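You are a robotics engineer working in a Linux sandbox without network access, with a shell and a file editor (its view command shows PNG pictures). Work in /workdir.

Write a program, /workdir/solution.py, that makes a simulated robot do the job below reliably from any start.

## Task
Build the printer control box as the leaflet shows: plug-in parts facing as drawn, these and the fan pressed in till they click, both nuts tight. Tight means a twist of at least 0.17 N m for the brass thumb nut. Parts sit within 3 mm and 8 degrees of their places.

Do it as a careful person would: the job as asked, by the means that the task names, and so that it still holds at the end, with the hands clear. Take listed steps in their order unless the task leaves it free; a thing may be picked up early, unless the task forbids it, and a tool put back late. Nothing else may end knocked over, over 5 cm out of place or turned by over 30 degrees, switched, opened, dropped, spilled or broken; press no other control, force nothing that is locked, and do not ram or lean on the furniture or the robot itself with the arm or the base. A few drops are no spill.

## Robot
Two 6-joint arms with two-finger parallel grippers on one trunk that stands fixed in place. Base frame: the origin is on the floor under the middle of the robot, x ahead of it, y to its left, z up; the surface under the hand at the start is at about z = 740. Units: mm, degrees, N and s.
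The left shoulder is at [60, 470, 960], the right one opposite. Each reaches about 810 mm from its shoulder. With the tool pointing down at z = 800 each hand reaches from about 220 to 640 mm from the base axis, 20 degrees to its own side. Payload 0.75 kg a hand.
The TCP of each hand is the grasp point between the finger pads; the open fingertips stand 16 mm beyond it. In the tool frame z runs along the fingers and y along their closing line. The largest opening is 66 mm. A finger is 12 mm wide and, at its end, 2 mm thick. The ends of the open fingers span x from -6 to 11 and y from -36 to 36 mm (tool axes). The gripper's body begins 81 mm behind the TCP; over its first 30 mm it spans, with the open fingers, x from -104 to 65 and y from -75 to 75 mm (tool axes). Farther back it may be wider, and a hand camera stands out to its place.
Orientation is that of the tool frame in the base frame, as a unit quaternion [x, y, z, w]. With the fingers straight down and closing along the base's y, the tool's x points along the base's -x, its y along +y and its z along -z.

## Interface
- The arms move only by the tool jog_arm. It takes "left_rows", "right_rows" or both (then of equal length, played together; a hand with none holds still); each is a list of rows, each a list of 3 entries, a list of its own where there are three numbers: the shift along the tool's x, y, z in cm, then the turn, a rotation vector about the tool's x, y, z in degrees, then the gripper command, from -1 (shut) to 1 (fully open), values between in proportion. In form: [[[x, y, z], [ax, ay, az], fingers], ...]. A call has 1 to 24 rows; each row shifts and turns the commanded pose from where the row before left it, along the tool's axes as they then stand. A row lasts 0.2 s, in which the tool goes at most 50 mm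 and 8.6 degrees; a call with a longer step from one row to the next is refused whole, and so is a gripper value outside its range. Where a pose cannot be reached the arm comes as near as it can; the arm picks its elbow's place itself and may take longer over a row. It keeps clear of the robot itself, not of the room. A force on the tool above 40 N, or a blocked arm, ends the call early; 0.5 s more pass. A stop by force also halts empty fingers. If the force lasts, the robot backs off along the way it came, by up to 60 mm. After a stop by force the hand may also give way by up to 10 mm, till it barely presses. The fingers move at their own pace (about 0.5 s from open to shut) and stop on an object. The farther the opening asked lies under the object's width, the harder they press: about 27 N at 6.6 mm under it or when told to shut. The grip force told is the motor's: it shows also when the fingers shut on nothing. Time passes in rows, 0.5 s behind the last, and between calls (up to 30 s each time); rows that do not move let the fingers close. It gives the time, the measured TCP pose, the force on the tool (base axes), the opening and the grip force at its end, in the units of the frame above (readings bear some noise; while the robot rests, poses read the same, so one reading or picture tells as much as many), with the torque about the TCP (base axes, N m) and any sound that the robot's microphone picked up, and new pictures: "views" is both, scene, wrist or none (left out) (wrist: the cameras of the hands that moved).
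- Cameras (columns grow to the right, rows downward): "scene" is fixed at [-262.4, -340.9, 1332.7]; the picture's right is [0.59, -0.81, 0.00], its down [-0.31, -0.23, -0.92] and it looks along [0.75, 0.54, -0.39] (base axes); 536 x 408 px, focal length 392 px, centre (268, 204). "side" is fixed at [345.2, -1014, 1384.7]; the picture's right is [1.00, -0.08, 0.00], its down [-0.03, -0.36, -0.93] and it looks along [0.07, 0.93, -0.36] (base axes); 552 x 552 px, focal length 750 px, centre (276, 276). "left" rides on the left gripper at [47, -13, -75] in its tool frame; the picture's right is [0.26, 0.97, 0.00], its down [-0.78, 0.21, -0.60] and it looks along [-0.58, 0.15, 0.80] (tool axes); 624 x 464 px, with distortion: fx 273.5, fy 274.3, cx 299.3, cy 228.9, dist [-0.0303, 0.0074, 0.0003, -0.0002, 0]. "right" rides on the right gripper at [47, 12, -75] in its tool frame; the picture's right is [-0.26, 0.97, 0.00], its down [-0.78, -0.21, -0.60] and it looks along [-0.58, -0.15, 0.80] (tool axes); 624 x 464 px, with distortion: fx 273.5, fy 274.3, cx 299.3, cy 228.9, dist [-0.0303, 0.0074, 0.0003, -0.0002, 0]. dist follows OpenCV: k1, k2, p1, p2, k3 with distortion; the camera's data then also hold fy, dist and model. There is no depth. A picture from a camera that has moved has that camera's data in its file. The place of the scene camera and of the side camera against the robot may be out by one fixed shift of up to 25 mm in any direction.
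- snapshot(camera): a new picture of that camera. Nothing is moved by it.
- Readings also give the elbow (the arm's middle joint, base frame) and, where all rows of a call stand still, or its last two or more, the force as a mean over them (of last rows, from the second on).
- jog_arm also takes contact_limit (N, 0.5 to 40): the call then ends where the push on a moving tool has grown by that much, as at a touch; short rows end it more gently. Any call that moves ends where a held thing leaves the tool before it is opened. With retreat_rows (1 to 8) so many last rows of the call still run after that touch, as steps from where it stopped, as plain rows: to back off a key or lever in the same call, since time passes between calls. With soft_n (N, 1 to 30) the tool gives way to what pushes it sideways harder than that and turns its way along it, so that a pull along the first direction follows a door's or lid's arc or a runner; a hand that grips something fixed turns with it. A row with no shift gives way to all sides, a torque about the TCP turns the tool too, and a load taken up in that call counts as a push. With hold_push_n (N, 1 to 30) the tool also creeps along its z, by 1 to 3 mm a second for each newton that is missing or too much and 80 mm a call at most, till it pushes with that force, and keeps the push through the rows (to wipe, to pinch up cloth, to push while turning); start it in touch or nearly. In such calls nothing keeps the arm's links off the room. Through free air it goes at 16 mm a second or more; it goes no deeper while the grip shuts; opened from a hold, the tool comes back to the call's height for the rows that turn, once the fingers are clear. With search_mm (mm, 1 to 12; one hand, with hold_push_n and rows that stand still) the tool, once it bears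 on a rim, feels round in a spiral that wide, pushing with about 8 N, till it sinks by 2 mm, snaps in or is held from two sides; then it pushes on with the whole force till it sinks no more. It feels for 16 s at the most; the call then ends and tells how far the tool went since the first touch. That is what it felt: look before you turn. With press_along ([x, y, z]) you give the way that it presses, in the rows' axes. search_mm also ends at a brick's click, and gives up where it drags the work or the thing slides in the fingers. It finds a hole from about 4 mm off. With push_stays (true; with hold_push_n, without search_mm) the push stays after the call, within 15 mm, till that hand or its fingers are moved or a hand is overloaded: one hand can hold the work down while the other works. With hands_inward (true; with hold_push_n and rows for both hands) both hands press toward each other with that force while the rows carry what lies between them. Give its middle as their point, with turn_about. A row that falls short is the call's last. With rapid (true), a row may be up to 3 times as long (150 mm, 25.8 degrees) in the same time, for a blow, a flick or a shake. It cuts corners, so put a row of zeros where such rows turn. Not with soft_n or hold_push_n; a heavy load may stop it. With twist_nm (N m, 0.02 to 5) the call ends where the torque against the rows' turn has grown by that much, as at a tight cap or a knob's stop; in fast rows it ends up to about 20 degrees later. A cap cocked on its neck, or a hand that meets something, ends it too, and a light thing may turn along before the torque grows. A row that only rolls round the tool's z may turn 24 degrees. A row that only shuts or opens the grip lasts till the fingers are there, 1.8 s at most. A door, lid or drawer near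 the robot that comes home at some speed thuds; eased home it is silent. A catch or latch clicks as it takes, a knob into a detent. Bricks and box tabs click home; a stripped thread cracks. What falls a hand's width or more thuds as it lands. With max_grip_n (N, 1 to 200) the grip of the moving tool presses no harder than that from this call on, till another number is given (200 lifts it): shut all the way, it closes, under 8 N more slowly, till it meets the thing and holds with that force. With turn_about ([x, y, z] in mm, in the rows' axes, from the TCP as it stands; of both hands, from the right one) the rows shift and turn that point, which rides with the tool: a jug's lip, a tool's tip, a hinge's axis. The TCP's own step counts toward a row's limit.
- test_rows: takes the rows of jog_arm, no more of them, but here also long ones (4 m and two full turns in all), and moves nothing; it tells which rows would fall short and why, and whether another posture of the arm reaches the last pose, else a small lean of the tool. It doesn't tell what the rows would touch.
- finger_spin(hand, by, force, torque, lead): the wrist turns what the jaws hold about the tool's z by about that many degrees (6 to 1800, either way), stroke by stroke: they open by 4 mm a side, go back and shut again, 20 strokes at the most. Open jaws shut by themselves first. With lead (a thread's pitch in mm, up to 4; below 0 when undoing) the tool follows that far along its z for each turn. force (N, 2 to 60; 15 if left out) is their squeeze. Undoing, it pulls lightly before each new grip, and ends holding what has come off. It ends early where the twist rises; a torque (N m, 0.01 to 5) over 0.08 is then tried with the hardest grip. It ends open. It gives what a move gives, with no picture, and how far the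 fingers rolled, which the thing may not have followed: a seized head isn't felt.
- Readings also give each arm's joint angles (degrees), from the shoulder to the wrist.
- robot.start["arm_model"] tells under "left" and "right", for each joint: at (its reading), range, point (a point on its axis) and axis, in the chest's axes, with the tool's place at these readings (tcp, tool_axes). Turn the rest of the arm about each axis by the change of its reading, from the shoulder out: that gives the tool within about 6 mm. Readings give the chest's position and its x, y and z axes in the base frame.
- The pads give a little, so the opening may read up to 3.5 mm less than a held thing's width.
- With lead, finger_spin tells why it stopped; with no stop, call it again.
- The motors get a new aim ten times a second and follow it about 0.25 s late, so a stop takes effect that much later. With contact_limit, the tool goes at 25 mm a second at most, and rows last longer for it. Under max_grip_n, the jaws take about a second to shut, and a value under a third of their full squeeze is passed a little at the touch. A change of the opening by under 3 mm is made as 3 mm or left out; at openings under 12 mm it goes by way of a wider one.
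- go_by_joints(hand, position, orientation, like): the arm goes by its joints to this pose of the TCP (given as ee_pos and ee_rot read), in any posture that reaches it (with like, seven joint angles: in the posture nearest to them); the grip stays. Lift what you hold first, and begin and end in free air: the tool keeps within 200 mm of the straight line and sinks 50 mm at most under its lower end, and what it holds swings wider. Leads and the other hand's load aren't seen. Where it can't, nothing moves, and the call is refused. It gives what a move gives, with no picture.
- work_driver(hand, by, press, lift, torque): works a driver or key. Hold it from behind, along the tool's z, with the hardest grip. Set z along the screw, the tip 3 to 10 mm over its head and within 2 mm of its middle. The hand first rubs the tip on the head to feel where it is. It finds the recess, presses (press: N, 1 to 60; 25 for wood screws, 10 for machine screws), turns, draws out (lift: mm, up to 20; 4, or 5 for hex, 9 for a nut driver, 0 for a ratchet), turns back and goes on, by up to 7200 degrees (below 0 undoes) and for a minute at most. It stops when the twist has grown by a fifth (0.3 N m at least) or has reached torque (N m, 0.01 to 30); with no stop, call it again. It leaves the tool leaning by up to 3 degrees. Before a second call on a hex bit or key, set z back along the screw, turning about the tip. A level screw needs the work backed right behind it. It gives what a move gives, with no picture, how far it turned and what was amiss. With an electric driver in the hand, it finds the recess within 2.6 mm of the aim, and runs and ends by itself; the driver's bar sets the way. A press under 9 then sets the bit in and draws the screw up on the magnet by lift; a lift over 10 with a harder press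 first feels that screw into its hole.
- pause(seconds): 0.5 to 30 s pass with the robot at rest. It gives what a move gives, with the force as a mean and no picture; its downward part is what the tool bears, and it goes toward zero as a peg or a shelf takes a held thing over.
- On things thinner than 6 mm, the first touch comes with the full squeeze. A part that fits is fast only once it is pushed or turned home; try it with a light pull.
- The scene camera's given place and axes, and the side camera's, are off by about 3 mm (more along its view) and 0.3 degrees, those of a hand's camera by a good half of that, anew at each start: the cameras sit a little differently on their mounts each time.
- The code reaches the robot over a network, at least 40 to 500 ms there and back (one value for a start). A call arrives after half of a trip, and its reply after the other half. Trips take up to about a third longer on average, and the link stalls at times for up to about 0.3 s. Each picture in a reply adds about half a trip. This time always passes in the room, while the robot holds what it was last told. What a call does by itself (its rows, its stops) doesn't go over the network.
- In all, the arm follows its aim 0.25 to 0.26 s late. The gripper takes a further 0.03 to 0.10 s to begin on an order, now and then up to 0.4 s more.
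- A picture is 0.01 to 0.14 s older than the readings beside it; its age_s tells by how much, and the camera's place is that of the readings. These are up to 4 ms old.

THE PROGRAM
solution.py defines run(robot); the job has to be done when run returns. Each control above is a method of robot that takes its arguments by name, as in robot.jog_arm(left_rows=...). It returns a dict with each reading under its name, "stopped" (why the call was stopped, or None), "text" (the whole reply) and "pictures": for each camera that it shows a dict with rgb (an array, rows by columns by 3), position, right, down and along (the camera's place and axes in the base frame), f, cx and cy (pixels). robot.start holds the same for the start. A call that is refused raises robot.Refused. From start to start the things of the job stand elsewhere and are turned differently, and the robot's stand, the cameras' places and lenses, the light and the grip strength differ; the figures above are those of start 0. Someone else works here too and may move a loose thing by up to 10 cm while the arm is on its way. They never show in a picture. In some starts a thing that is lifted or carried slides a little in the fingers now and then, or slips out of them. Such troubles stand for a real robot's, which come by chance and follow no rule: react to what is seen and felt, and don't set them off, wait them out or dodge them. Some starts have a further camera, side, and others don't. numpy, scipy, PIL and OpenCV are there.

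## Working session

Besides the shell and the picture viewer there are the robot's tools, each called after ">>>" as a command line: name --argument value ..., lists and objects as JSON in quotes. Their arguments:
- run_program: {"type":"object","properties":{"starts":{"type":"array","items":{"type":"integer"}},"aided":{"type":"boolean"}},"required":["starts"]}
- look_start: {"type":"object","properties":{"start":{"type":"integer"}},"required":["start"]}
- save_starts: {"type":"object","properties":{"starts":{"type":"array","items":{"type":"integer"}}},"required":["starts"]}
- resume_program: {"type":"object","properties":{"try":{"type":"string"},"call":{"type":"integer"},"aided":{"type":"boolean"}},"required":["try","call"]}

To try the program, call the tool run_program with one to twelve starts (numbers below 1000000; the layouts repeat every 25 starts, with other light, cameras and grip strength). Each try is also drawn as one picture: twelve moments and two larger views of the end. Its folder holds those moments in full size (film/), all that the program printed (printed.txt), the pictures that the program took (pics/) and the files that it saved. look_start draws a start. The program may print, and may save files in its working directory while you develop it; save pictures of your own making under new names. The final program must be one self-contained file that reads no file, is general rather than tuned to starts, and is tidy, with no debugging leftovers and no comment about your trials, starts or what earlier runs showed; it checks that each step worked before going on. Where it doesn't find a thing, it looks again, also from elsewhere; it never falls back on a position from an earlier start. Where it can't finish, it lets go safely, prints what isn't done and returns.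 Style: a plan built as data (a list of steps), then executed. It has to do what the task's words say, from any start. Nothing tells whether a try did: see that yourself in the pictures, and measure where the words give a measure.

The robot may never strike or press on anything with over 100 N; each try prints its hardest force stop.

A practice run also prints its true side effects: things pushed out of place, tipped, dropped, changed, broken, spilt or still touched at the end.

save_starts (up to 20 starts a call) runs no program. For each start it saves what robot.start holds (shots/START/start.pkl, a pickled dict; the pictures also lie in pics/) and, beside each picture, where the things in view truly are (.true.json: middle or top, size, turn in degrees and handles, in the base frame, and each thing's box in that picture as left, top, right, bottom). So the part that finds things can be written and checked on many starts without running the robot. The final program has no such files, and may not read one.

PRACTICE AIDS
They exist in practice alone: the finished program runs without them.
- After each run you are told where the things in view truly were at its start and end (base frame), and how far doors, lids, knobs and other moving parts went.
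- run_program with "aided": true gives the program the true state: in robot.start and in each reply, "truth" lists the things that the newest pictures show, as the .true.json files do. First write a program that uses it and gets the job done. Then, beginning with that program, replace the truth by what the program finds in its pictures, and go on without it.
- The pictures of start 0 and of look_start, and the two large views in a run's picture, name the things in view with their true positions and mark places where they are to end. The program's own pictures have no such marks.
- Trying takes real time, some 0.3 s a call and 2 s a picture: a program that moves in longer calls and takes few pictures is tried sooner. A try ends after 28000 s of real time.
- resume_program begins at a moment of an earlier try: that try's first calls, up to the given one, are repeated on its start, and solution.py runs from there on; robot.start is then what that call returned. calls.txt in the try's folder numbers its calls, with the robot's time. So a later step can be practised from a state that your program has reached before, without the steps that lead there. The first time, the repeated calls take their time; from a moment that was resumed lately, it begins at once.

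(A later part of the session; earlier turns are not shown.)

```bash
cd /workdir && cat src/j_builder.py src/k_plan.py exp/dev.py mk.sh
```

```text
# ---------------------------------------------------------------- handling the things

IN_HAND = spread((1.5, 0.3, 1.5), (1.5, 6, 1.5))
# How far above its seat each thing first meets what takes it.
LEAD_IN = {"main board": 8, "hood": 14, "nut": 6, "fan": 9}


class Builder:
    def __init__(self, robot):
        self.robot, self.bench = robot, Bench()
        self.hands = [Hand(robot, name, self.bench) for name in ("left", "right")]
        self.finder, self.planner = Finder(self.bench, self.hands), Planner(self.bench, self.hands)

    def look_over_bench(self):
        self.bench.things.clear()
        self.finder.survey()
        self.bench.one("case").seat = pose()

    def find_parts(self):
        self.finder.find_parts()

    def see(self, hand, thing, T, covariance):
        """Where a loose thing is, seen from where the hand stands; None if it is not near T."""
        near = [other for other in self.bench.all(*SMALL) if other is not thing and norm(other.middle - thing.middle) < 60]
        fit = hand.view(hand.shoot()).past(near, 1).fit(thing.shape, T, covariance, (14, 9, 5, 3, 2, 2))
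        miss = np.r_[carry(fit.T, thing.shape.middle) - carry(T, thing.shape.middle), gap(T, fit.T)[3:]]
        log('see', thing.kind, fit.edges, fit.colours, miss)  # dev
        dump('see', hand, thing, fit)  # dev
        return fit.T if fit.edges > 0.25 and fit.colours > 0.5 and norm(miss[:3]) < 10 and norm(miss[3:]) < 12 else None

    def take_hold(self, thing, way):
        """Brings the fingers round a thing, looking twice on the way, and shuts them."""
        hand, T = self.finder.call(way.hand), thing.T
        out = way_out(T @ way.grasp)
        hand.jaws = min(way.opening + 14, FULL_OPENING)
        hand.move(pose(HOVER * out) @ T @ way.grasp)
        for height, covariance in ((10, spread(3, (2, 2, 5))), (0, spread(1.5, (1, 1, 3)))):
            T = self.see(hand, thing, T, covariance)
            if T is None:
                hand.line(pose(HOVER * out) @ hand.tool)
                self.finder.find_again(thing)
                raise Trouble("the %s was not where it had been" % thing.kind)
            if height:
                hand.set_jaws(way.opening)
            hand.reach(pose(height * out) @ T @ way.grasp, 2.0 if height else 1.0)
            log('at', height, gap(hand.tool, pose(height * out) @ T @ way.grasp))  # dev
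        hand.set_jaws(0)
        log('grip', way.width, hand.opening)  # dev
        if not way.width - 4.5 < hand.opening < way.width + 2:
            self.release(hand, way.opening)
            raise Trouble("the %s was not gripped" % thing.kind)
        hand.held, hand.grip = thing, inverse(way.grasp)
        hand.grip[[0, 2], 3] = (inverse(hand.tool) @ T)[[0, 2], 3]
        return hand

    def release(self, hand, opening, rise=HOVER):
        if hand.held:
            hand.held.T = hand.tool @ hand.grip
        hand.set_jaws(opening)
        hand.held = None
        hand.line(pose(rise * way_out(hand.tool)) @ hand.tool)

    def see_in_hand(self, hand):
        """Measures how the held thing sits in the fingers; gives the picture."""
        view, thing = hand.view(hand.shoot()), hand.held
        fit = view.fit(thing.shape, hand.tool @ hand.grip, about(turned(IN_HAND, hand.tool), hand.tool[:3, :3] @ (PINCH - hand.grip[:3, 3])), (12, 8, 5, 3, 2, 2))
        grip = inverse(hand.tool) @ fit.T
        log('in hand', fit.edges, fit.colours, gap(hand.grip, grip), hand.opening)  # dev
        dump('hand', hand, thing, fit)  # dev
        if fit.colours < 0.4:
            self.release(hand, FULL_OPENING)
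            self.finder.find_again(thing)
            raise Trouble("the %s left the fingers" % thing.kind)
        hand.grip, thing.T = grip, fit.T
        return view

    def see_box(self, hand, view, covariance):
        """Measures where the case stands by the uppermost big thing in it."""
        built = self.bench.box()
        top = max((thing for thing in built if thing.kind in BIG), key=lambda thing: thing.seat[2, 3])
        covers = [thing for thing in built if thing.kind in SMALL and thing.seat[2, 3] >= top.seat[2, 3]]
        fit = view.past(covers + [hand.held] * bool(hand.held), 6).fit(top.shape, top.T, covariance, (14, 9, 5, 3, 2, 2))
        log('box', top.kind, fit.edges, fit.colours, gap(top.T, fit.T), np.sqrt(np.diag(fit.covariance)))  # dev
        dump('box', hand, top, fit)  # dev
        if fit.edges > 0.35:
            self.bench.move_box(fit.T @ inverse(top.seat))
        return fit.edges > 0.35

    def set_down(self, hand, way):
        thing = hand.held
        hand.move(shift(z=15) @ way.goal @ inverse(hand.grip))
        self.see_in_hand(hand)
        tool = way.goal @ inverse(hand.grip)
        hand.reach(shift(z=3) @ tool)
        for depth in (0, 1.5, 3, 4.5, 6):
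            hand.line(shift(z=-depth) @ tool)
            log('down', depth, gap(hand.tool, tool), hand.reply[hand.name + '_wrist_force'])  # dev
            if hand.tool[2, 3] - tool[2, 3] + depth > 1.8:
                break
        self.release(hand, way.width + 12)
        if self.see(hand, thing, thing.T, spread(2, 5)) is None:
            self.finder.find_again(thing)
        else:
            thing.T = way.goal

    def bring(self, kind, seat):
        """Gets a loose thing of this kind into a hand that can build it in; gives the hand and the way."""
        for _ in range(5):
            thing = min((one for one in self.bench.all(kind) if one.seat is None), key=lambda one: one.middle[0])
            case = levelled(self.bench.one("case").T, BENCH)
            seats = [seat @ turn(z=yaw) for yaw in range(0, 360, SYMMETRY.get(kind, 360))]
            self.bench.move_box(case)
            way = self.planner.way(thing, [case @ one for one in seats])
            hand = self.take_hold(thing, way)
            hand.line(shift(z=20) @ hand.tool)
            self.see_in_hand(hand)
            if way.final:
                return hand, way, inverse(case) @ way.goal
            self.set_down(hand, way)
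        raise Trouble("the %s could not be turned the right way up" % kind)

    def line_up(self, hand, seat, height):
        """Holds the thing this far above its seat, corrected by pictures that show both."""
        def aim(above):
            return self.bench.one("case").T @ shift(z=above) @ seat @ inverse(hand.grip)

        hand.move(aim(height + 20))
        self.see_box(hand, self.see_in_hand(hand), spread(5, 1.5))
        for _ in range(4):
            hand.reach(aim(height), 0.7)
            self.see_box(hand, self.see_in_hand(hand), spread(1.5, 0.6))
            miss = gap(hand.held.T, aim(height) @ hand.grip)
            log('miss', miss)  # dev
            if norm(miss[:2]) < 0.8 and norm(miss[3:]) < 2.5:
                break
        return aim(0)

    def draw_case_near(self):
        case = self.bench.one("case")
        self.case_home = case.T
        self.bench.move_box(levelled(case.T, BENCH))
        way = self.planner.way(case, [shift(self.bench.front + 64 - case.T[0, 3]) @ case.T])
        hand = self.take_hold(case, way)
        hand.reach(pose(way.goal[:3, 3] - case.T[:3, 3]) @ hand.tool, 3)
        self.release(hand, way.opening + 10, 40)
        self.finder.follow_big(case)

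    def build_in(self, kind, seat):
        hand, way, seat = self.bring(kind, seat)
        thing = hand.held
        tool = self.line_up(hand, seat, LEAD_IN.get(kind, SOCKET_DEPTH) + 3)
        hand.clicked = False
        hand.line(shift(z=1 if kind in SMALL else -1) @ tool)
        log('lowered', gap(hand.tool, tool), hand.reply[hand.name + '_wrist_force'])  # dev
        self.see_box(hand, self.see_in_hand(hand), spread(1.5, 0.6))
        log('left', gap(thing.T, self.bench.one("case").T @ seat))  # dev
        if kind == "nut":
            for _ in range(4):
                hand.take(self.robot.finger_spin(hand=hand.name, by=1800, torque=0.25, lead=1.0))
                log('spun', gap(hand.tool, tool), hand.reply['stopped'])  # dev
                if "twist" in hand.reply["text"]:
                    break
            hand.command, hand.held = hand.reading, None
        elif kind in SMALL:
            hand.push(25, search_mm=3)
            log('pushed', gap(hand.tool, tool), hand.reply[hand.name + '_wrist_force'], hand.clicked)  # dev
            self.see_box(hand, self.see_in_hand(hand), spread(1.5, 0.6))
            log('left', gap(thing.T, self.bench.one("case").T @ seat))  # dev
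        self.release(hand, way.width + 6, 35)
        log('risen', gap(hand.tool, tool))  # dev
        hand.anchor(shift(z=5) @ hand.tool)
        thing.seat = seat
        self.bench.move_box(self.bench.one("case").T)


# ---------------------------------------------------------------- the plan

Step = namedtuple("Step", "words action details")
BOARD_SEAT = shift(z=11.6)
HOOD_SEAT = shift(z=14)
PLUG_INS = [("driver", "X"), ("driver", "Y"), ("driver", "Z"), ("driver", "E"), ("radio", "RADIO"),
            ("red fuse", "10A"), ("blue fuse", "15A"), ("green plug", "POWER"), ("orange plug", "HEAT")]
PLAN = [
    Step("look over the bench", Builder.look_over_bench, ()),
    Step("find the small parts", Builder.find_parts, ()),
    Step("draw the case within reach", Builder.draw_case_near, ()),
    Step("lay the main board on its pins", Builder.build_in, ("main board", BOARD_SEAT)),
    *[Step("plug the %s into socket %s" % (kind, name), Builder.build_in, (kind, BOARD_SEAT @ shift(*SOCKETS[name][1:3])))
      for kind, name in PLUG_INS],
    Step("put the hood on", Builder.build_in, ("hood", HOOD_SEAT)),
    *[Step("screw a nut on", Builder.build_in, ("nut", shift(x, y, 52))) for x, y in POSTS],
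    Step("press the fan into the hood", Builder.build_in, ("fan", shift(z=47))),
]


def run(robot):
    builder = Builder(robot)
    for number, step in enumerate(PLAN):
        if skip(builder, number): continue  # dev
        for attempt in range(3):
            try:
                step.action(builder, *step.details)
                break
            except Trouble as trouble:
                log('TROUBLE', trouble)  # dev


# ---- development wrapper
import pickle,time,traceback
np.set_printoptions(suppress=True,linewidth=200,precision=1)
LOG=None
def log(*a):
    s=' '.join(f'{v:.2f}' if isinstance(v,(float,np.floating)) else ' '.join(str(v).split()).replace('[ ','[') for v in a)
    print(f'#{Recorder.n}',s,file=LOG,flush=True)
def brief(T): return f'{T[:3,3]} r{rotvec(T)}'
class Recorder:
    n=0; truth=None
    def __init__(s,robot):
        s.robot=robot; s.start=robot.start; s.Refused=robot.Refused; s.f=open('calls.pkl','wb'); s.keep('start',{},robot.start)
    def keep(s,name,k,r):
        r=dict(r); r['pictures']={c:{a:b for a,b in p.items() if a!='rgb'} for c,p in (r.get('pictures') or {}).items()}
        if r.get('truth'): Recorder.truth=r['truth']
        pickle.dump((name,k,r,{a.name:(np.array(a.command),np.array(a.offsets)) for a in ARMS}),s.f); s.f.flush()
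        ex=[l for l in r['text'].split('\n') if not l.startswith(('left_','right_','time','chest')) and 'joints allow' not in l and 'stops so far' not in l and 'picture' not in l and l not in('','taken')]
        if ex and name!='start': log('!!',ex)
    def __getattr__(s,name):
        def call(**k):
            try: r=getattr(s.robot,name)(**k)
            except s.Refused as e: log('REFUSED',name,e); raise
            Recorder.n+=1; s.keep(name,k,r); return r
        return call
ARMS=[]
_init=Arm.__init__
def _i(s,*a): _init(s,*a); ARMS.append(s)
Arm.__init__=_i
_run=run
def run(robot):
    global LOG
    LOG=open('log.txt','w'); t=time.time(); rec=Recorder(robot); CFG.update(eval(open('/workdir/cfg.txt').read()))
    if robot.start['time']>0:
        src=CFG['from']; first=pickle.load(open(f'/workdir/runs/{src[0]}/start.pkl','rb')); rec.start={**first,**robot.pause(seconds=.5),'pictures':first['pictures']}; Recorder.n+=1; rec.keep('pause',{},rec.start)
    else: CFG['from']=None
    pickle.dump(rec.start,open('start.pkl','wb'))
    try: _run(rec)
    except Exception: log(traceback.format_exc()[-900:]); print('CRASH')
    save('end',False)
    log('real',time.time()-t,'cpu',time.process_time())
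STATE=[]
KINDN={'motor driver':'driver','radio module':'radio','red blade fuse':'red fuse','blue blade fuse':'blue fuse','green terminal plug':'green plug','orange terminal plug':'orange plug','brass thumb nut':'nut','case fan':'fan','main board':'main board','control case':'case','case hood':'hood','module board':'module board','hood board':'hood board'}
def save(tag,shots=True):
    f=STATE[0]; T=f.bench.things
    d=dict(n=Recorder.n,things=[{k:v for k,v in vars(t).items() if k!='shape'} for t in T],obst=[o.shape.solids[0][1] for o in f.bench.obstacles],front=f.bench.front,
      hands=[dict(offsets=h.offsets,command=h.command,jaws=h.jaws,mount=h.camera.mount,gain=h.camera.gain,reading=h.reading,held=T.index(h.held) if h.held in T else None,grip=h.grip) for h in f.hands],
      shots=[(f.hands.index(s.hand),cv2.imencode('.png',s.image)[1],s.reading,s.opening) for s in f.shots] if shots else [],extra=STATE[1:])
    pickle.dump(d,open(f'state_{tag}.pkl','wb'))
def restore(f,path):
    d=pickle.load(open(path,'rb')); b=f.bench; b.front=d['front']; b.obstacles=[obstacle(c) for c in d['obst']]; b.things=[]
    for t in d['things']: b.things.append(Thing(t['kind'],t['T'])); vars(b.things[-1]).update(t)
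    for h,e in zip(f.hands,d['hands']):
        h.offsets,h.command,h.jaws,h.camera.mount,h.camera.gain,h.grip=[e[k] for k in('offsets','command','jaws','mount','gain','grip')]; h.held=None if e['held'] is None else b.things[e['held']]
    f.shots=[Shot(f.hands[k],cv2.imdecode(im,1),q,o) for k,im,q,o in d['shots']]
    return d
def report(bench):
    log('front',bench.front,[h.offsets for h in ARMS])
    for t in bench.things: log(t.kind,t.middle,'yaw',round(heading(t.T[:3,0])),'tilt',round(angle(t.T[:3,2],UP)),'up',t.T[2,:3])
CFG={}
def skip(b,number):
    src=CFG['from']
    if not STATE:
        STATE.extend([b.finder,{}])
        if src:
            d=restore(b.finder,f'/workdir/runs/{src[0]}/state_{src[1]}.pkl'); b.bench.one('case').seat=pose()
            if d['extra']: vars(b).update(d['extra'][0])
    STATE[1]={k:v for k,v in vars(b).items() if k in('case_home',)}
    if src and number<src[2] or number in CFG.get('skip',()): return True
    if number<=CFG.get('last',99)+1: save(number,number<=2); log('== STEP',number,PLAN[number].words)
    return number>CFG.get('last',99)
LAST={}
_shoot=Hand.shoot
def _s(h): LAST[h.name]=_shoot(h); return LAST[h.name]
Hand.shoot=_s
def dump(tag,hand,thing,fit):
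    s=LAST[hand.name]; v=hand.chain.forward(s.reading+hand.offsets)
    with open('fits.pkl','ab') as f: pickle.dump(dict(n=Recorder.n,tag=tag,hand=hand.name,kind=thing.kind,T=fit.T,tool=v,mount=hand.camera.mount,gain=hand.camera.gain,opening=s.opening,edges=fit.edges,png=cv2.imencode('.jpg',s.image,[1,98,cv2.IMWRITE_JPEG_SAMPLING_FACTOR,cv2.IMWRITE_JPEG_SAMPLING_FACTOR_444])[1]),f)
#!/bin/bash
# mk.sh [experiment file] : development build ; mk.sh final : final build
cd /workdir
if [ "$1" = final ]; then cat src/*.py | grep -v '# dev$' > solution.py; else cat src/*.py $1 exp/dev.py > solution.py; fi
python3 -m py_compile solution.py
```

```bash
cd /workdir && cat src/b_vision.py src/d_camera.py
```

```text
# ---------------------------------------------------------------- pictures and shapes

# Each material's spread of tint and its colours from shade to glare, with the bench balanced to BENCH_COLOUR.
BENCH_COLOUR = np.array([190.0, 155.0, 110.0])
PALETTE = {
    "wood": (0.02, "50381f 805f3d 9c7b50 b49060 b8966b c09f76 caac85 dcc098"),
    "fibre": (0.02, "44301e 63462d 7a5e44 815f41 8b6a4b 9d7852 a9845d b8956f"),
    "black": (0.03, "090807 101710 1d150f 1e1b19 1c2019 332f2c 383028 45403b 534f4b 6b665e 737373 908d8e"),
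    "grey": (0.025, "6b5e50 837360 8d8b8f be9f91 baab96 bdb09f b8b0aa 9a9488 dcd0c0 f5ecdd"),
    "blue": (0.06, "0b131e 0a1931 0c2232 222837 162e51 283e61 2d548d 465c80 4775ac 7798ba 2c62b4 a0c0e8"),
    "purple": (0.07, "2c1830 38184c 523565 6a5376 5f2d8c"),
    "red": (0.06, "53140e 461910 ae2c23 a3372d 994136 c83028 d87068"),
    "green": (0.042, "294521 323f1f 46874a 4c844b 658a58 60945c 4ca856 80c084"),
    "circuit": (0.04, "182c1a 26502f 315938 3a553a 496045 6b7c63 3c7448"),
    "orange": (0.055, "4f1f08 76330c 6f3719 a1501f b16030 dc7430 e89058"),
    "brass": (0.04, "3d2b0f 583a14 6e420f 7a5925 98701c ae8639 c8a352 e9cc84"),
}
COLOUR = {name: k for k, name in enumerate([*PALETTE, "steel"])}


def colour_table():
    """For every colour, in steps of four levels: the chance of each material. Steel may mirror anything."""
    def features(rgb, width):
        r, g, b = np.log(rgb + 20.0).T
        return np.c_[(r - g) / width, (b - g) / width, (r + g + b) / 0.55].astype(np.float32)

    densities = []
    for width, codes in PALETTE.values():
        grid = features(np.indices((64, 64, 64)).reshape(3, -1).T * 4 + 2, width)
        swatches = features(np.reshape(list(bytes.fromhex(codes)), (-1, 3)), width)
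        densities.append(np.mean([(1 + norm(grid - one) ** 2 / 6) ** -4.5 for one in swatches], axis=0) / width ** 2)
    densities = np.array(densities).T
    shares = densities * [0.4 if name in ("wood", "fibre") else 0.05 for name in PALETTE]
    chances = densities / (densities + shares.sum(1, keepdims=True) - shares + 1e-3)
    steel = np.maximum(chances[:, COLOUR["grey"]], 0.6 - 0.4 * chances[:, COLOUR["black"]])
    return np.c_[chances, steel].astype(np.float32)


CHANCES = colour_table()


class Shape:
    """A thing made of convex solids, each given as (colour, corner points)."""

    def __init__(self, solids, spacing=1.0):
        self.solids = solids  # dev
        self.faces, self.first_faces, normals, colours, edges = [], [], [], [], {}
        for number, (colour, corners) in enumerate(solids):
            self.first_faces.append(len(self.faces))
            planes = ConvexHull(corners).equations
            for plane in planes[np.unique(np.round(planes, 4) + 0.0, axis=0, return_index=True)[1]]:
                ring = np.flatnonzero(np.abs(corners @ plane[:3] + plane[3]) < 0.02)
                spokes = corners[ring] - corners[ring].mean(0)
                ring = ring[np.argsort(np.arctan2(spokes @ np.cross(plane[:3], spokes[0]), spokes @ spokes[0]))]
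                for a, b in zip(ring, np.roll(ring, -1)):
                    edge = edges.setdefault((number, min(a, b), max(a, b)), [corners[a], corners[b]])
                    edge.append(len(self.faces))
                self.faces.append(corners[ring])
                normals.append(plane[:3])
                colours.append(COLOUR[colour])
        self.normals, self.colours = np.array(normals), np.array(colours)
        self.anchors = np.array([face[0] for face in self.faces])
        self.corners = np.concatenate(self.faces)
        self.starts = np.cumsum([0] + [len(face) for face in self.faces])
        points, tangents, sides = [], [], []
        for a, b, *pair in edges.values():
            count = int(round(norm(b - a) / spacing))
            for k in range(count):
                points.append(a + (b - a) * (k + 0.5) / count)
                tangents.append(unit(b - a))
                sides.append((pair[0], pair[-1]))
        self.points, self.tangents, self.sides = np.array(points), np.array(tangents), np.array(sides)
        self.middle = (self.corners.min(0) + self.corners.max(0)) / 2
        self.half = np.ptp(self.corners, axis=0) / 2

    def distance(self, points, far):
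        """How far at least each point is from the shape (below zero: inside), up to `far`."""
        distances = np.full(len(points), float(far))
        near = np.flatnonzero((np.abs(points - self.middle) < self.half + far).all(1))
        if len(near):
            heights = self.normals @ points[near].T - np.sum(self.normals * self.anchors, axis=1)[:, None]
            distances[near] = np.min([faces.max(0) for faces in np.split(heights, self.first_faces[1:])], axis=0)
        return np.minimum(distances, far)


def box(colour, x, y, z):
    """A block from its three ranges; a single number is a width about zero."""
    spans = [(-s / 2, s / 2) if np.isscalar(s) else s for s in (x, y, z)]
    return colour, np.array(list(itertools.product(*spans)), float)


def prism(colour, x, y, z, radius, sides=12):
    angles = 2 * np.pi * np.arange(sides) / sides
    return colour, np.array([(x + radius * np.cos(a), y + radius * np.sin(a), h) for a in angles for h in z])


def frame(colour, x, y, z, length, width, wall):
    """Four walls round a pocket of this length and width."""
    a, b = length / 2, width / 2
    return ([box(colour, sorted((x + s * a, x + s * (a + wall))), (y - b - wall, y + b + wall), z) for s in (-1, 1)]
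            + [box(colour, (x - a, x + a), sorted((y + s * b, y + s * (b + wall))), z) for s in (-1, 1)])


class Lens:
    def __init__(self, picture):
        self.height, self.width = picture["rgb"].shape[:2]
        self.focal = np.array([picture["f"], picture.get("fy", picture["f"])])
        self.centre = np.array([picture["cx"], picture["cy"]])
        matrix = np.array([[self.focal[0], 0, self.centre[0]], [0, self.focal[1], self.centre[1]], [0, 0, 1]])
        self.maps = cv2.initUndistortRectifyMap(matrix, np.array(picture.get("dist", np.zeros(5)), float), None,
                                                matrix, (self.width, self.height), cv2.CV_32FC1)
        self.rays = self.ray(np.dstack(np.meshgrid(np.arange(self.width), np.arange(self.height)))).astype(np.float32)

    def straighten(self, rgb):
        return cv2.remap(rgb, *self.maps, cv2.INTER_CUBIC, borderMode=cv2.BORDER_REPLICATE)

    def project(self, points):
        return points[..., :2] / np.maximum(points[..., 2:], 5.0) * self.focal + self.centre

    def ray(self, pixels):
        flat = (np.asarray(pixels) - self.centre) / self.focal
        return np.concatenate([flat, np.ones_like(flat[..., :1])], axis=-1)

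    def render(self, shape, T):
        """Nearness (1 / depth) and face number (-1 for none) at each pixel; T is in the camera's frame."""
        nearness = np.zeros((self.height, self.width), np.float32)
        faces = np.full(nearness.shape, -1, np.int16)
        pixels = self.project(carry(T, shape.corners))
        normals = shape.normals @ T[:3, :3].T
        offsets = np.sum(normals * carry(T, shape.anchors), axis=1)
        low = np.maximum(np.floor(np.minimum.reduceat(pixels, shape.starts[:-1])), 0).astype(int)
        high = np.minimum(np.maximum.reduceat(pixels, shape.starts[:-1]) + 2, (self.width, self.height)).astype(int)
        for k in np.flatnonzero((offsets < -0.5) & (high > low).all(1)):
            window = np.s_[low[k, 1]:high[k, 1], low[k, 0]:high[k, 0]]
            inside = np.zeros(faces[window].shape, np.uint8)
            ring = pixels[shape.starts[k]:shape.starts[k + 1]] - low[k]
            cv2.fillConvexPoly(inside, np.round(ring * 16).astype(np.int32), 1, shift=4)
            near = self.rays[window] @ (normals[k] / offsets[k]).astype(np.float32)
            front = (inside > 0) & (near > nearness[window])
            nearness[window][front] = near[front]
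            faces[window][front] = k
        return nearness, faces


def sample(image, pixels, mode=cv2.INTER_LINEAR):
    pixels = np.asarray(pixels, np.float32)
    return cv2.remap(image, pixels[..., 0], pixels[..., 1], mode, borderMode=cv2.BORDER_REPLICATE)


def widen(mask, by):
    return cv2.dilate(mask.astype(np.uint8), cv2.getStructuringElement(cv2.MORPH_ELLIPSE, (2 * by + 1,) * 2)) > 0


def spread(position, rotation):
    """A pose covariance from standard deviations, each one number or three."""
    return np.diag(np.r_[np.ones(3) * position, np.ones(3) * rotation] ** 2)


def turned(covariance, T):
    both = np.kron(np.eye(2), T[:3, :3])
    return both @ covariance @ both.T


def about(covariance, pivot):
    """The covariance of a pose whose turns go about a point this far from its origin."""
    lever = np.eye(6)
    lever[:3, 3:] = np.radians(np.cross(np.eye(3), pivot))
    return lever @ covariance @ lever.T


class Fit:
    """A pose, its covariance, and how well the picture bears it out."""

    def __init__(self, T, covariance, edges=0.0, colours=0.0, area=0):
        self.T, self.covariance = T, covariance
        self.edges, self.colours, self.area = edges, colours, area

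    def moved(self, by):
        return Fit(by @ self.T, turned(self.covariance, by), self.edges, self.colours, self.area)

    @property
    def merit(self):
        return (self.colours - 0.35) * self.area * (0.3 + self.edges)


class View:
    """One picture of a hand camera. Poses go in and out in the frame that `camera` is given in."""

    def __init__(self, lens, rgb, camera, hidden):
        self.lens, self.camera, self.hidden = lens, camera, hidden
        self.image = cv2.GaussianBlur(rgb.astype(np.float32), (0, 0), 0.6)
        level = np.clip(self.image / 4, 0, 63).astype(np.int32)
        self.chance = CHANCES[level @ np.array([64 * 64, 64, 1], np.int32)]

    def pixels(self, points):
        return self.lens.project(carry(inverse(self.camera), points))

    def on_level(self, pixels, height):
        rays = self.lens.ray(pixels) @ self.camera[:3, :3].T
        return self.camera[:3, 3] + rays * (height - self.camera[2, 3]) / np.minimum(rays[..., 2:], -1e-3)

    def shows(self, pixels, margin=3):
        size = np.array([self.lens.width, self.lens.height])
        spots = np.clip(np.round(pixels).astype(int), 0, size - 1)
        return ((pixels > margin) & (pixels < size - 1 - margin)).all(-1) & ~self.hidden[spots[..., 1], spots[..., 0]]

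    def backdrop(self, things):
        """The nearness and the material (-1 for none) that these things give each pixel."""
        nearness, colours = np.zeros(self.hidden.shape, np.float32), np.full(self.hidden.shape, -1)
        for thing in things:
            near, faces = self.lens.render(thing.shape, inverse(self.camera) @ thing.T)
            front = near > nearness
            nearness[front], colours[front] = near[front], thing.shape.colours[faces[front]]
        return nearness, colours

    def past(self, things, margin=3):
        """This view without the pixels that these things cover."""
        view = copy.copy(self)
        view.hidden = self.hidden | widen(self.backdrop(things)[1] >= 0, margin)
        return view

    def share(self, shape, T):
        """How much of the shape lies in the free part of the picture."""
        return self.shows(self.pixels(carry(T, shape.points))).mean()

    def outline(self, shape, local):
        """The edge points in sight, their pixels and normals, and the faces on their two sides."""
        nearness, faces = self.lens.render(shape, local)
        points = carry(local, shape.points)
        pixels = self.lens.project(points)
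        along = self.lens.project(points + 0.1 * shape.tangents @ local[:3, :3].T) - pixels
        normals = unit(along[:, ::-1] * (1, -1))
        beside = pixels[:, None] + normals[:, None] * [[-1.3], [1.3]]
        flanks = sample(faces, beside, cv2.INTER_NEAREST)
        a, b = flanks.T
        seen = (self.shows(pixels) & (flanks[:, :, None] == shape.sides[:, None]).any((1, 2))
                & (sample(nearness, beside, cv2.INTER_NEAREST).min(1) * (points[:, 2] - 1) < 1)
                & ((np.minimum(a, b) < 0) | (shape.colours[a] != shape.colours[b])
                   | (np.sum(shape.normals[a] * shape.normals[b], axis=1) < 0.8)))
        return shape.points[seen], pixels[seen], normals[seen], flanks[seen]

    def colour_borders(self, pixels, normals, colours, reach):
        """How far along each normal the first colour gives way to the second (-1: anything else)."""
        steps = np.arange(-reach - 2.5, reach + 3)
        spots = np.round(pixels[:, None] + normals[:, None] * steps[:, None]).astype(int)
        rows, columns = np.clip(spots[..., 1], 0, self.lens.height - 1), np.clip(spots[..., 0], 0, self.lens.width - 1)
        a, b = (self.chance[rows, columns, side[:, None]] for side in colours.T)
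        contrast = np.where(colours[:, :1] < 0, 1 - b, a) - np.where(colours[:, 1:] < 0, 1 - a, b)
        response = np.lib.stride_tricks.sliding_window_view(contrast, 6, axis=1) @ (np.array([1, 2, 2, -2, -2, -1]) / 10)
        offsets = np.arange(-reach, reach + 1)
        best = np.argmax(response * np.exp(-0.5 * (offsets / reach) ** 2), axis=1)
        strength = np.clip(2 * response[np.arange(len(best)), best] - 0.3, 0, 1)
        return offsets[best], strength

    def sharp_borders(self, pixels, normals, reach):
        """How far along each normal the nearest clear edge lies, to a fraction of a pixel."""
        steps = np.arange(-reach - 1, reach + 1.1, 0.5)
        profile = sample(self.image, pixels[:, None] + normals[:, None] * steps[:, None])
        profile = profile ** 2 / (2 * profile.mean(1, keepdims=True) + 1)
        slope = norm(profile[:, 2:] - profile[:, :-2])
        before, here, after = slope[:, :-2], slope[:, 1:-1], slope[:, 2:]
        peaks = (here > before) & (here >= after)
        best = np.argmax(peaks * np.minimum(here, 30) * np.exp(-0.5 * (steps[2:-2] / reach) ** 2), axis=1)
        before, here, after, found = (v[np.arange(len(best)), best] for v in (before, here, after, peaks))
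        offsets = steps[2:-2][best] + 0.25 * (before - after) / np.minimum(before - 2 * here + after, -1e-3)
        return offsets * found, np.clip((here - 3) / 8, 0, 1) * found

    def agreement(self, shape, T):
        """The share of the thing's pixels that have the right colour, and their number."""
        faces = self.lens.render(shape, inverse(self.camera) @ T)[1]
        rows, columns = np.nonzero((faces >= 0) & ~self.hidden)
        if not len(rows):
            return 0.0, 0
        return float(self.chance[rows, columns, shape.colours[faces[rows, columns]]].mean()), len(rows)

    def halo(self, shape, T, colours):
        """How much of these colours shows in a band round the thing."""
        inside = self.lens.render(shape, inverse(self.camera) @ T)[1] >= 0
        band = widen(inside, 8) & ~widen(inside, 3) & ~self.hidden
        return self.chance[band][:, colours].max(-1).sum() / (band.sum() + 1)

    def fit(self, shape, T, covariance, reaches=(8, 5, 3, 2, 2), start=None):
        """Slides the shape onto the picture: first by colours, at two pixels and less by edges."""
        back = inverse(self.camera)
        expected, prior = back @ T, np.linalg.inv(turned(covariance, back))
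        local = expected if start is None else back @ start
        for reach in reaches:
            points, pixels, normals, flanks = self.outline(shape, local)
            if len(points) < 12:
                return Fit(T, covariance)
            if reach > 2:
                colours = np.where(flanks < 0, -1, shape.colours[flanks])
                offsets, strength = self.colour_borders(pixels, normals, colours, reach)
            else:
                offsets, strength = self.sharp_borders(pixels, normals, reach)
            targets = pixels + normals * offsets[:, None]
            worth, outward = 12 / np.sqrt(len(points)), (flanks < 0) @ np.array([-1.0, 1.0])
            for round_ in range(4):
                seen = carry(local, points)
                misses = np.sum((targets - self.lens.project(seen)) * normals, axis=1)
                push = normals * self.lens.focal / seen[:, 2:]
                push = np.c_[push, -np.sum(push * seen[:, :2], axis=1) / seen[:, 2]]
                J = np.c_[push, np.radians(np.cross(seen - local[:3, 3], push))]
                weights = worth * strength / (1 + (misses * (1 + round_) / reach) ** 2)
                # Blur may swell or shrink the whole outline a little, which says nothing of the pose.
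                swell = weights * outward
                weighted = J.T * weights - np.outer(J.T @ swell, swell) / (swell @ outward + 12)
                knowledge = weighted @ J + prior
                local = nudge(local, np.linalg.solve(knowledge, weighted @ misses + prior @ gap(local, expected)))
        edges = float(np.mean(strength * (np.abs(misses) < 0.8)))
        return Fit(local, np.linalg.inv(knowledge), edges,
                   *self.agreement(shape, self.camera @ local)).moved(self.camera)


# ---------------------------------------------------------------- the hand cameras

FULL_OPENING = 66.0


class Camera:
    """A hand camera: where it sits on the tool, its white balance and what the fingers hide."""

    def __init__(self, picture, tool):
        self.lens = Lens(picture)
        self.told_mount = inverse(tool) @ self.told_pose(picture)
        self.mount = self.told_mount.copy()
        self.gain = np.ones(3)

    @staticmethod
    def told_pose(picture):
        u, _, v = np.linalg.svd(np.array([picture["right"], picture["down"], picture["along"]]).T)
        return pose(picture["position"], u @ v)

    def finger_pixels(self, points, opening, side):
        return self.lens.project(carry(inverse(self.mount), (points + (0, opening / 2, 0)) * (1, side, 1)))

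    def hidden(self, opening):
        mask = np.zeros((self.lens.height, self.lens.width), np.uint8)
        for side, hull in itertools.product((-1, 1), FINGER_HULLS):
            corners = np.round(self.finger_pixels(hull, opening, side)).astype(np.int32)
            cv2.fillConvexPoly(mask, cv2.convexHull(corners), 1)
        return widen(mask, 3)

    def calibrate(self, images, opening):
        """Finds the true mount from the outline of the dark fingers, which stand alike in all images."""
        lines = [np.linspace(a, b, count + 4)[2:-2] for a, b, count in FINGER_EDGES]
        points = np.concatenate(lines)
        ahead = np.concatenate([line + 0.1 * unit(line[1] - line[0]) for line in lines])
        mean = np.mean(images, axis=0) * self.gain
        silhouette = np.clip(mean[..., [0, 0, 0]], 75, 110)
        for reach in (16, 12, 8, 4, 2, 2):
            view = View(self.lens, silhouette if reach > 2 else mean, self.mount, None)
            rows, borders = [], []
            for side in (-1, 1):
                pixels = self.finger_pixels(points, opening, side)
                normals = unit((self.finger_pixels(ahead, opening, side) - pixels)[:, ::-1] * (1, -1))
                inward = self.finger_pixels(np.array([[3.0, 4.0, -5.0]]), opening, side) - pixels
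                normals *= -np.sign(np.sum(normals * inward, axis=1))[:, None]
                borders.append(view.sharp_borders(pixels, normals, reach))
                moved = [self.finger_pixels(points - step * (1, side, 1), opening, side) for step in np.eye(3)]
                rows.append(np.sum((moved - pixels) * normals, axis=2).T)
            J, (miss, strength) = np.concatenate(rows), np.concatenate(borders, axis=1)
            step = np.zeros(3)
            for round_ in range(5):
                weight = strength / (1 + ((miss - J @ step) * (1 + round_) / reach) ** 2)
                step = np.linalg.solve(J.T @ (J * weight[:, None]) + np.eye(3), J.T @ (weight * miss))
            self.mount[:3, 3] += step

    def balance(self, images):
        """Sets the white balance by the bench, which is the commonest colour in these images."""
        pixels = np.concatenate([image[~self.hidden(FULL_OPENING)][::7] for image in images]) + 1.0
        tints = np.log(pixels[:, ::2] / pixels[:, 1:2])
        middle = np.log(BENCH_COLOUR[::2] / BENCH_COLOUR[1])
        for width in (0.25, 0.15, 0.1, 0.07, 0.05, 0.05, 0.05):
            bench = (norm(tints - middle) < width) & (pixels[:, 0] > 80)
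            middle = tints[bench].mean(0)
        self.gain = BENCH_COLOUR / np.percentile(pixels[bench], 70, axis=0)
```

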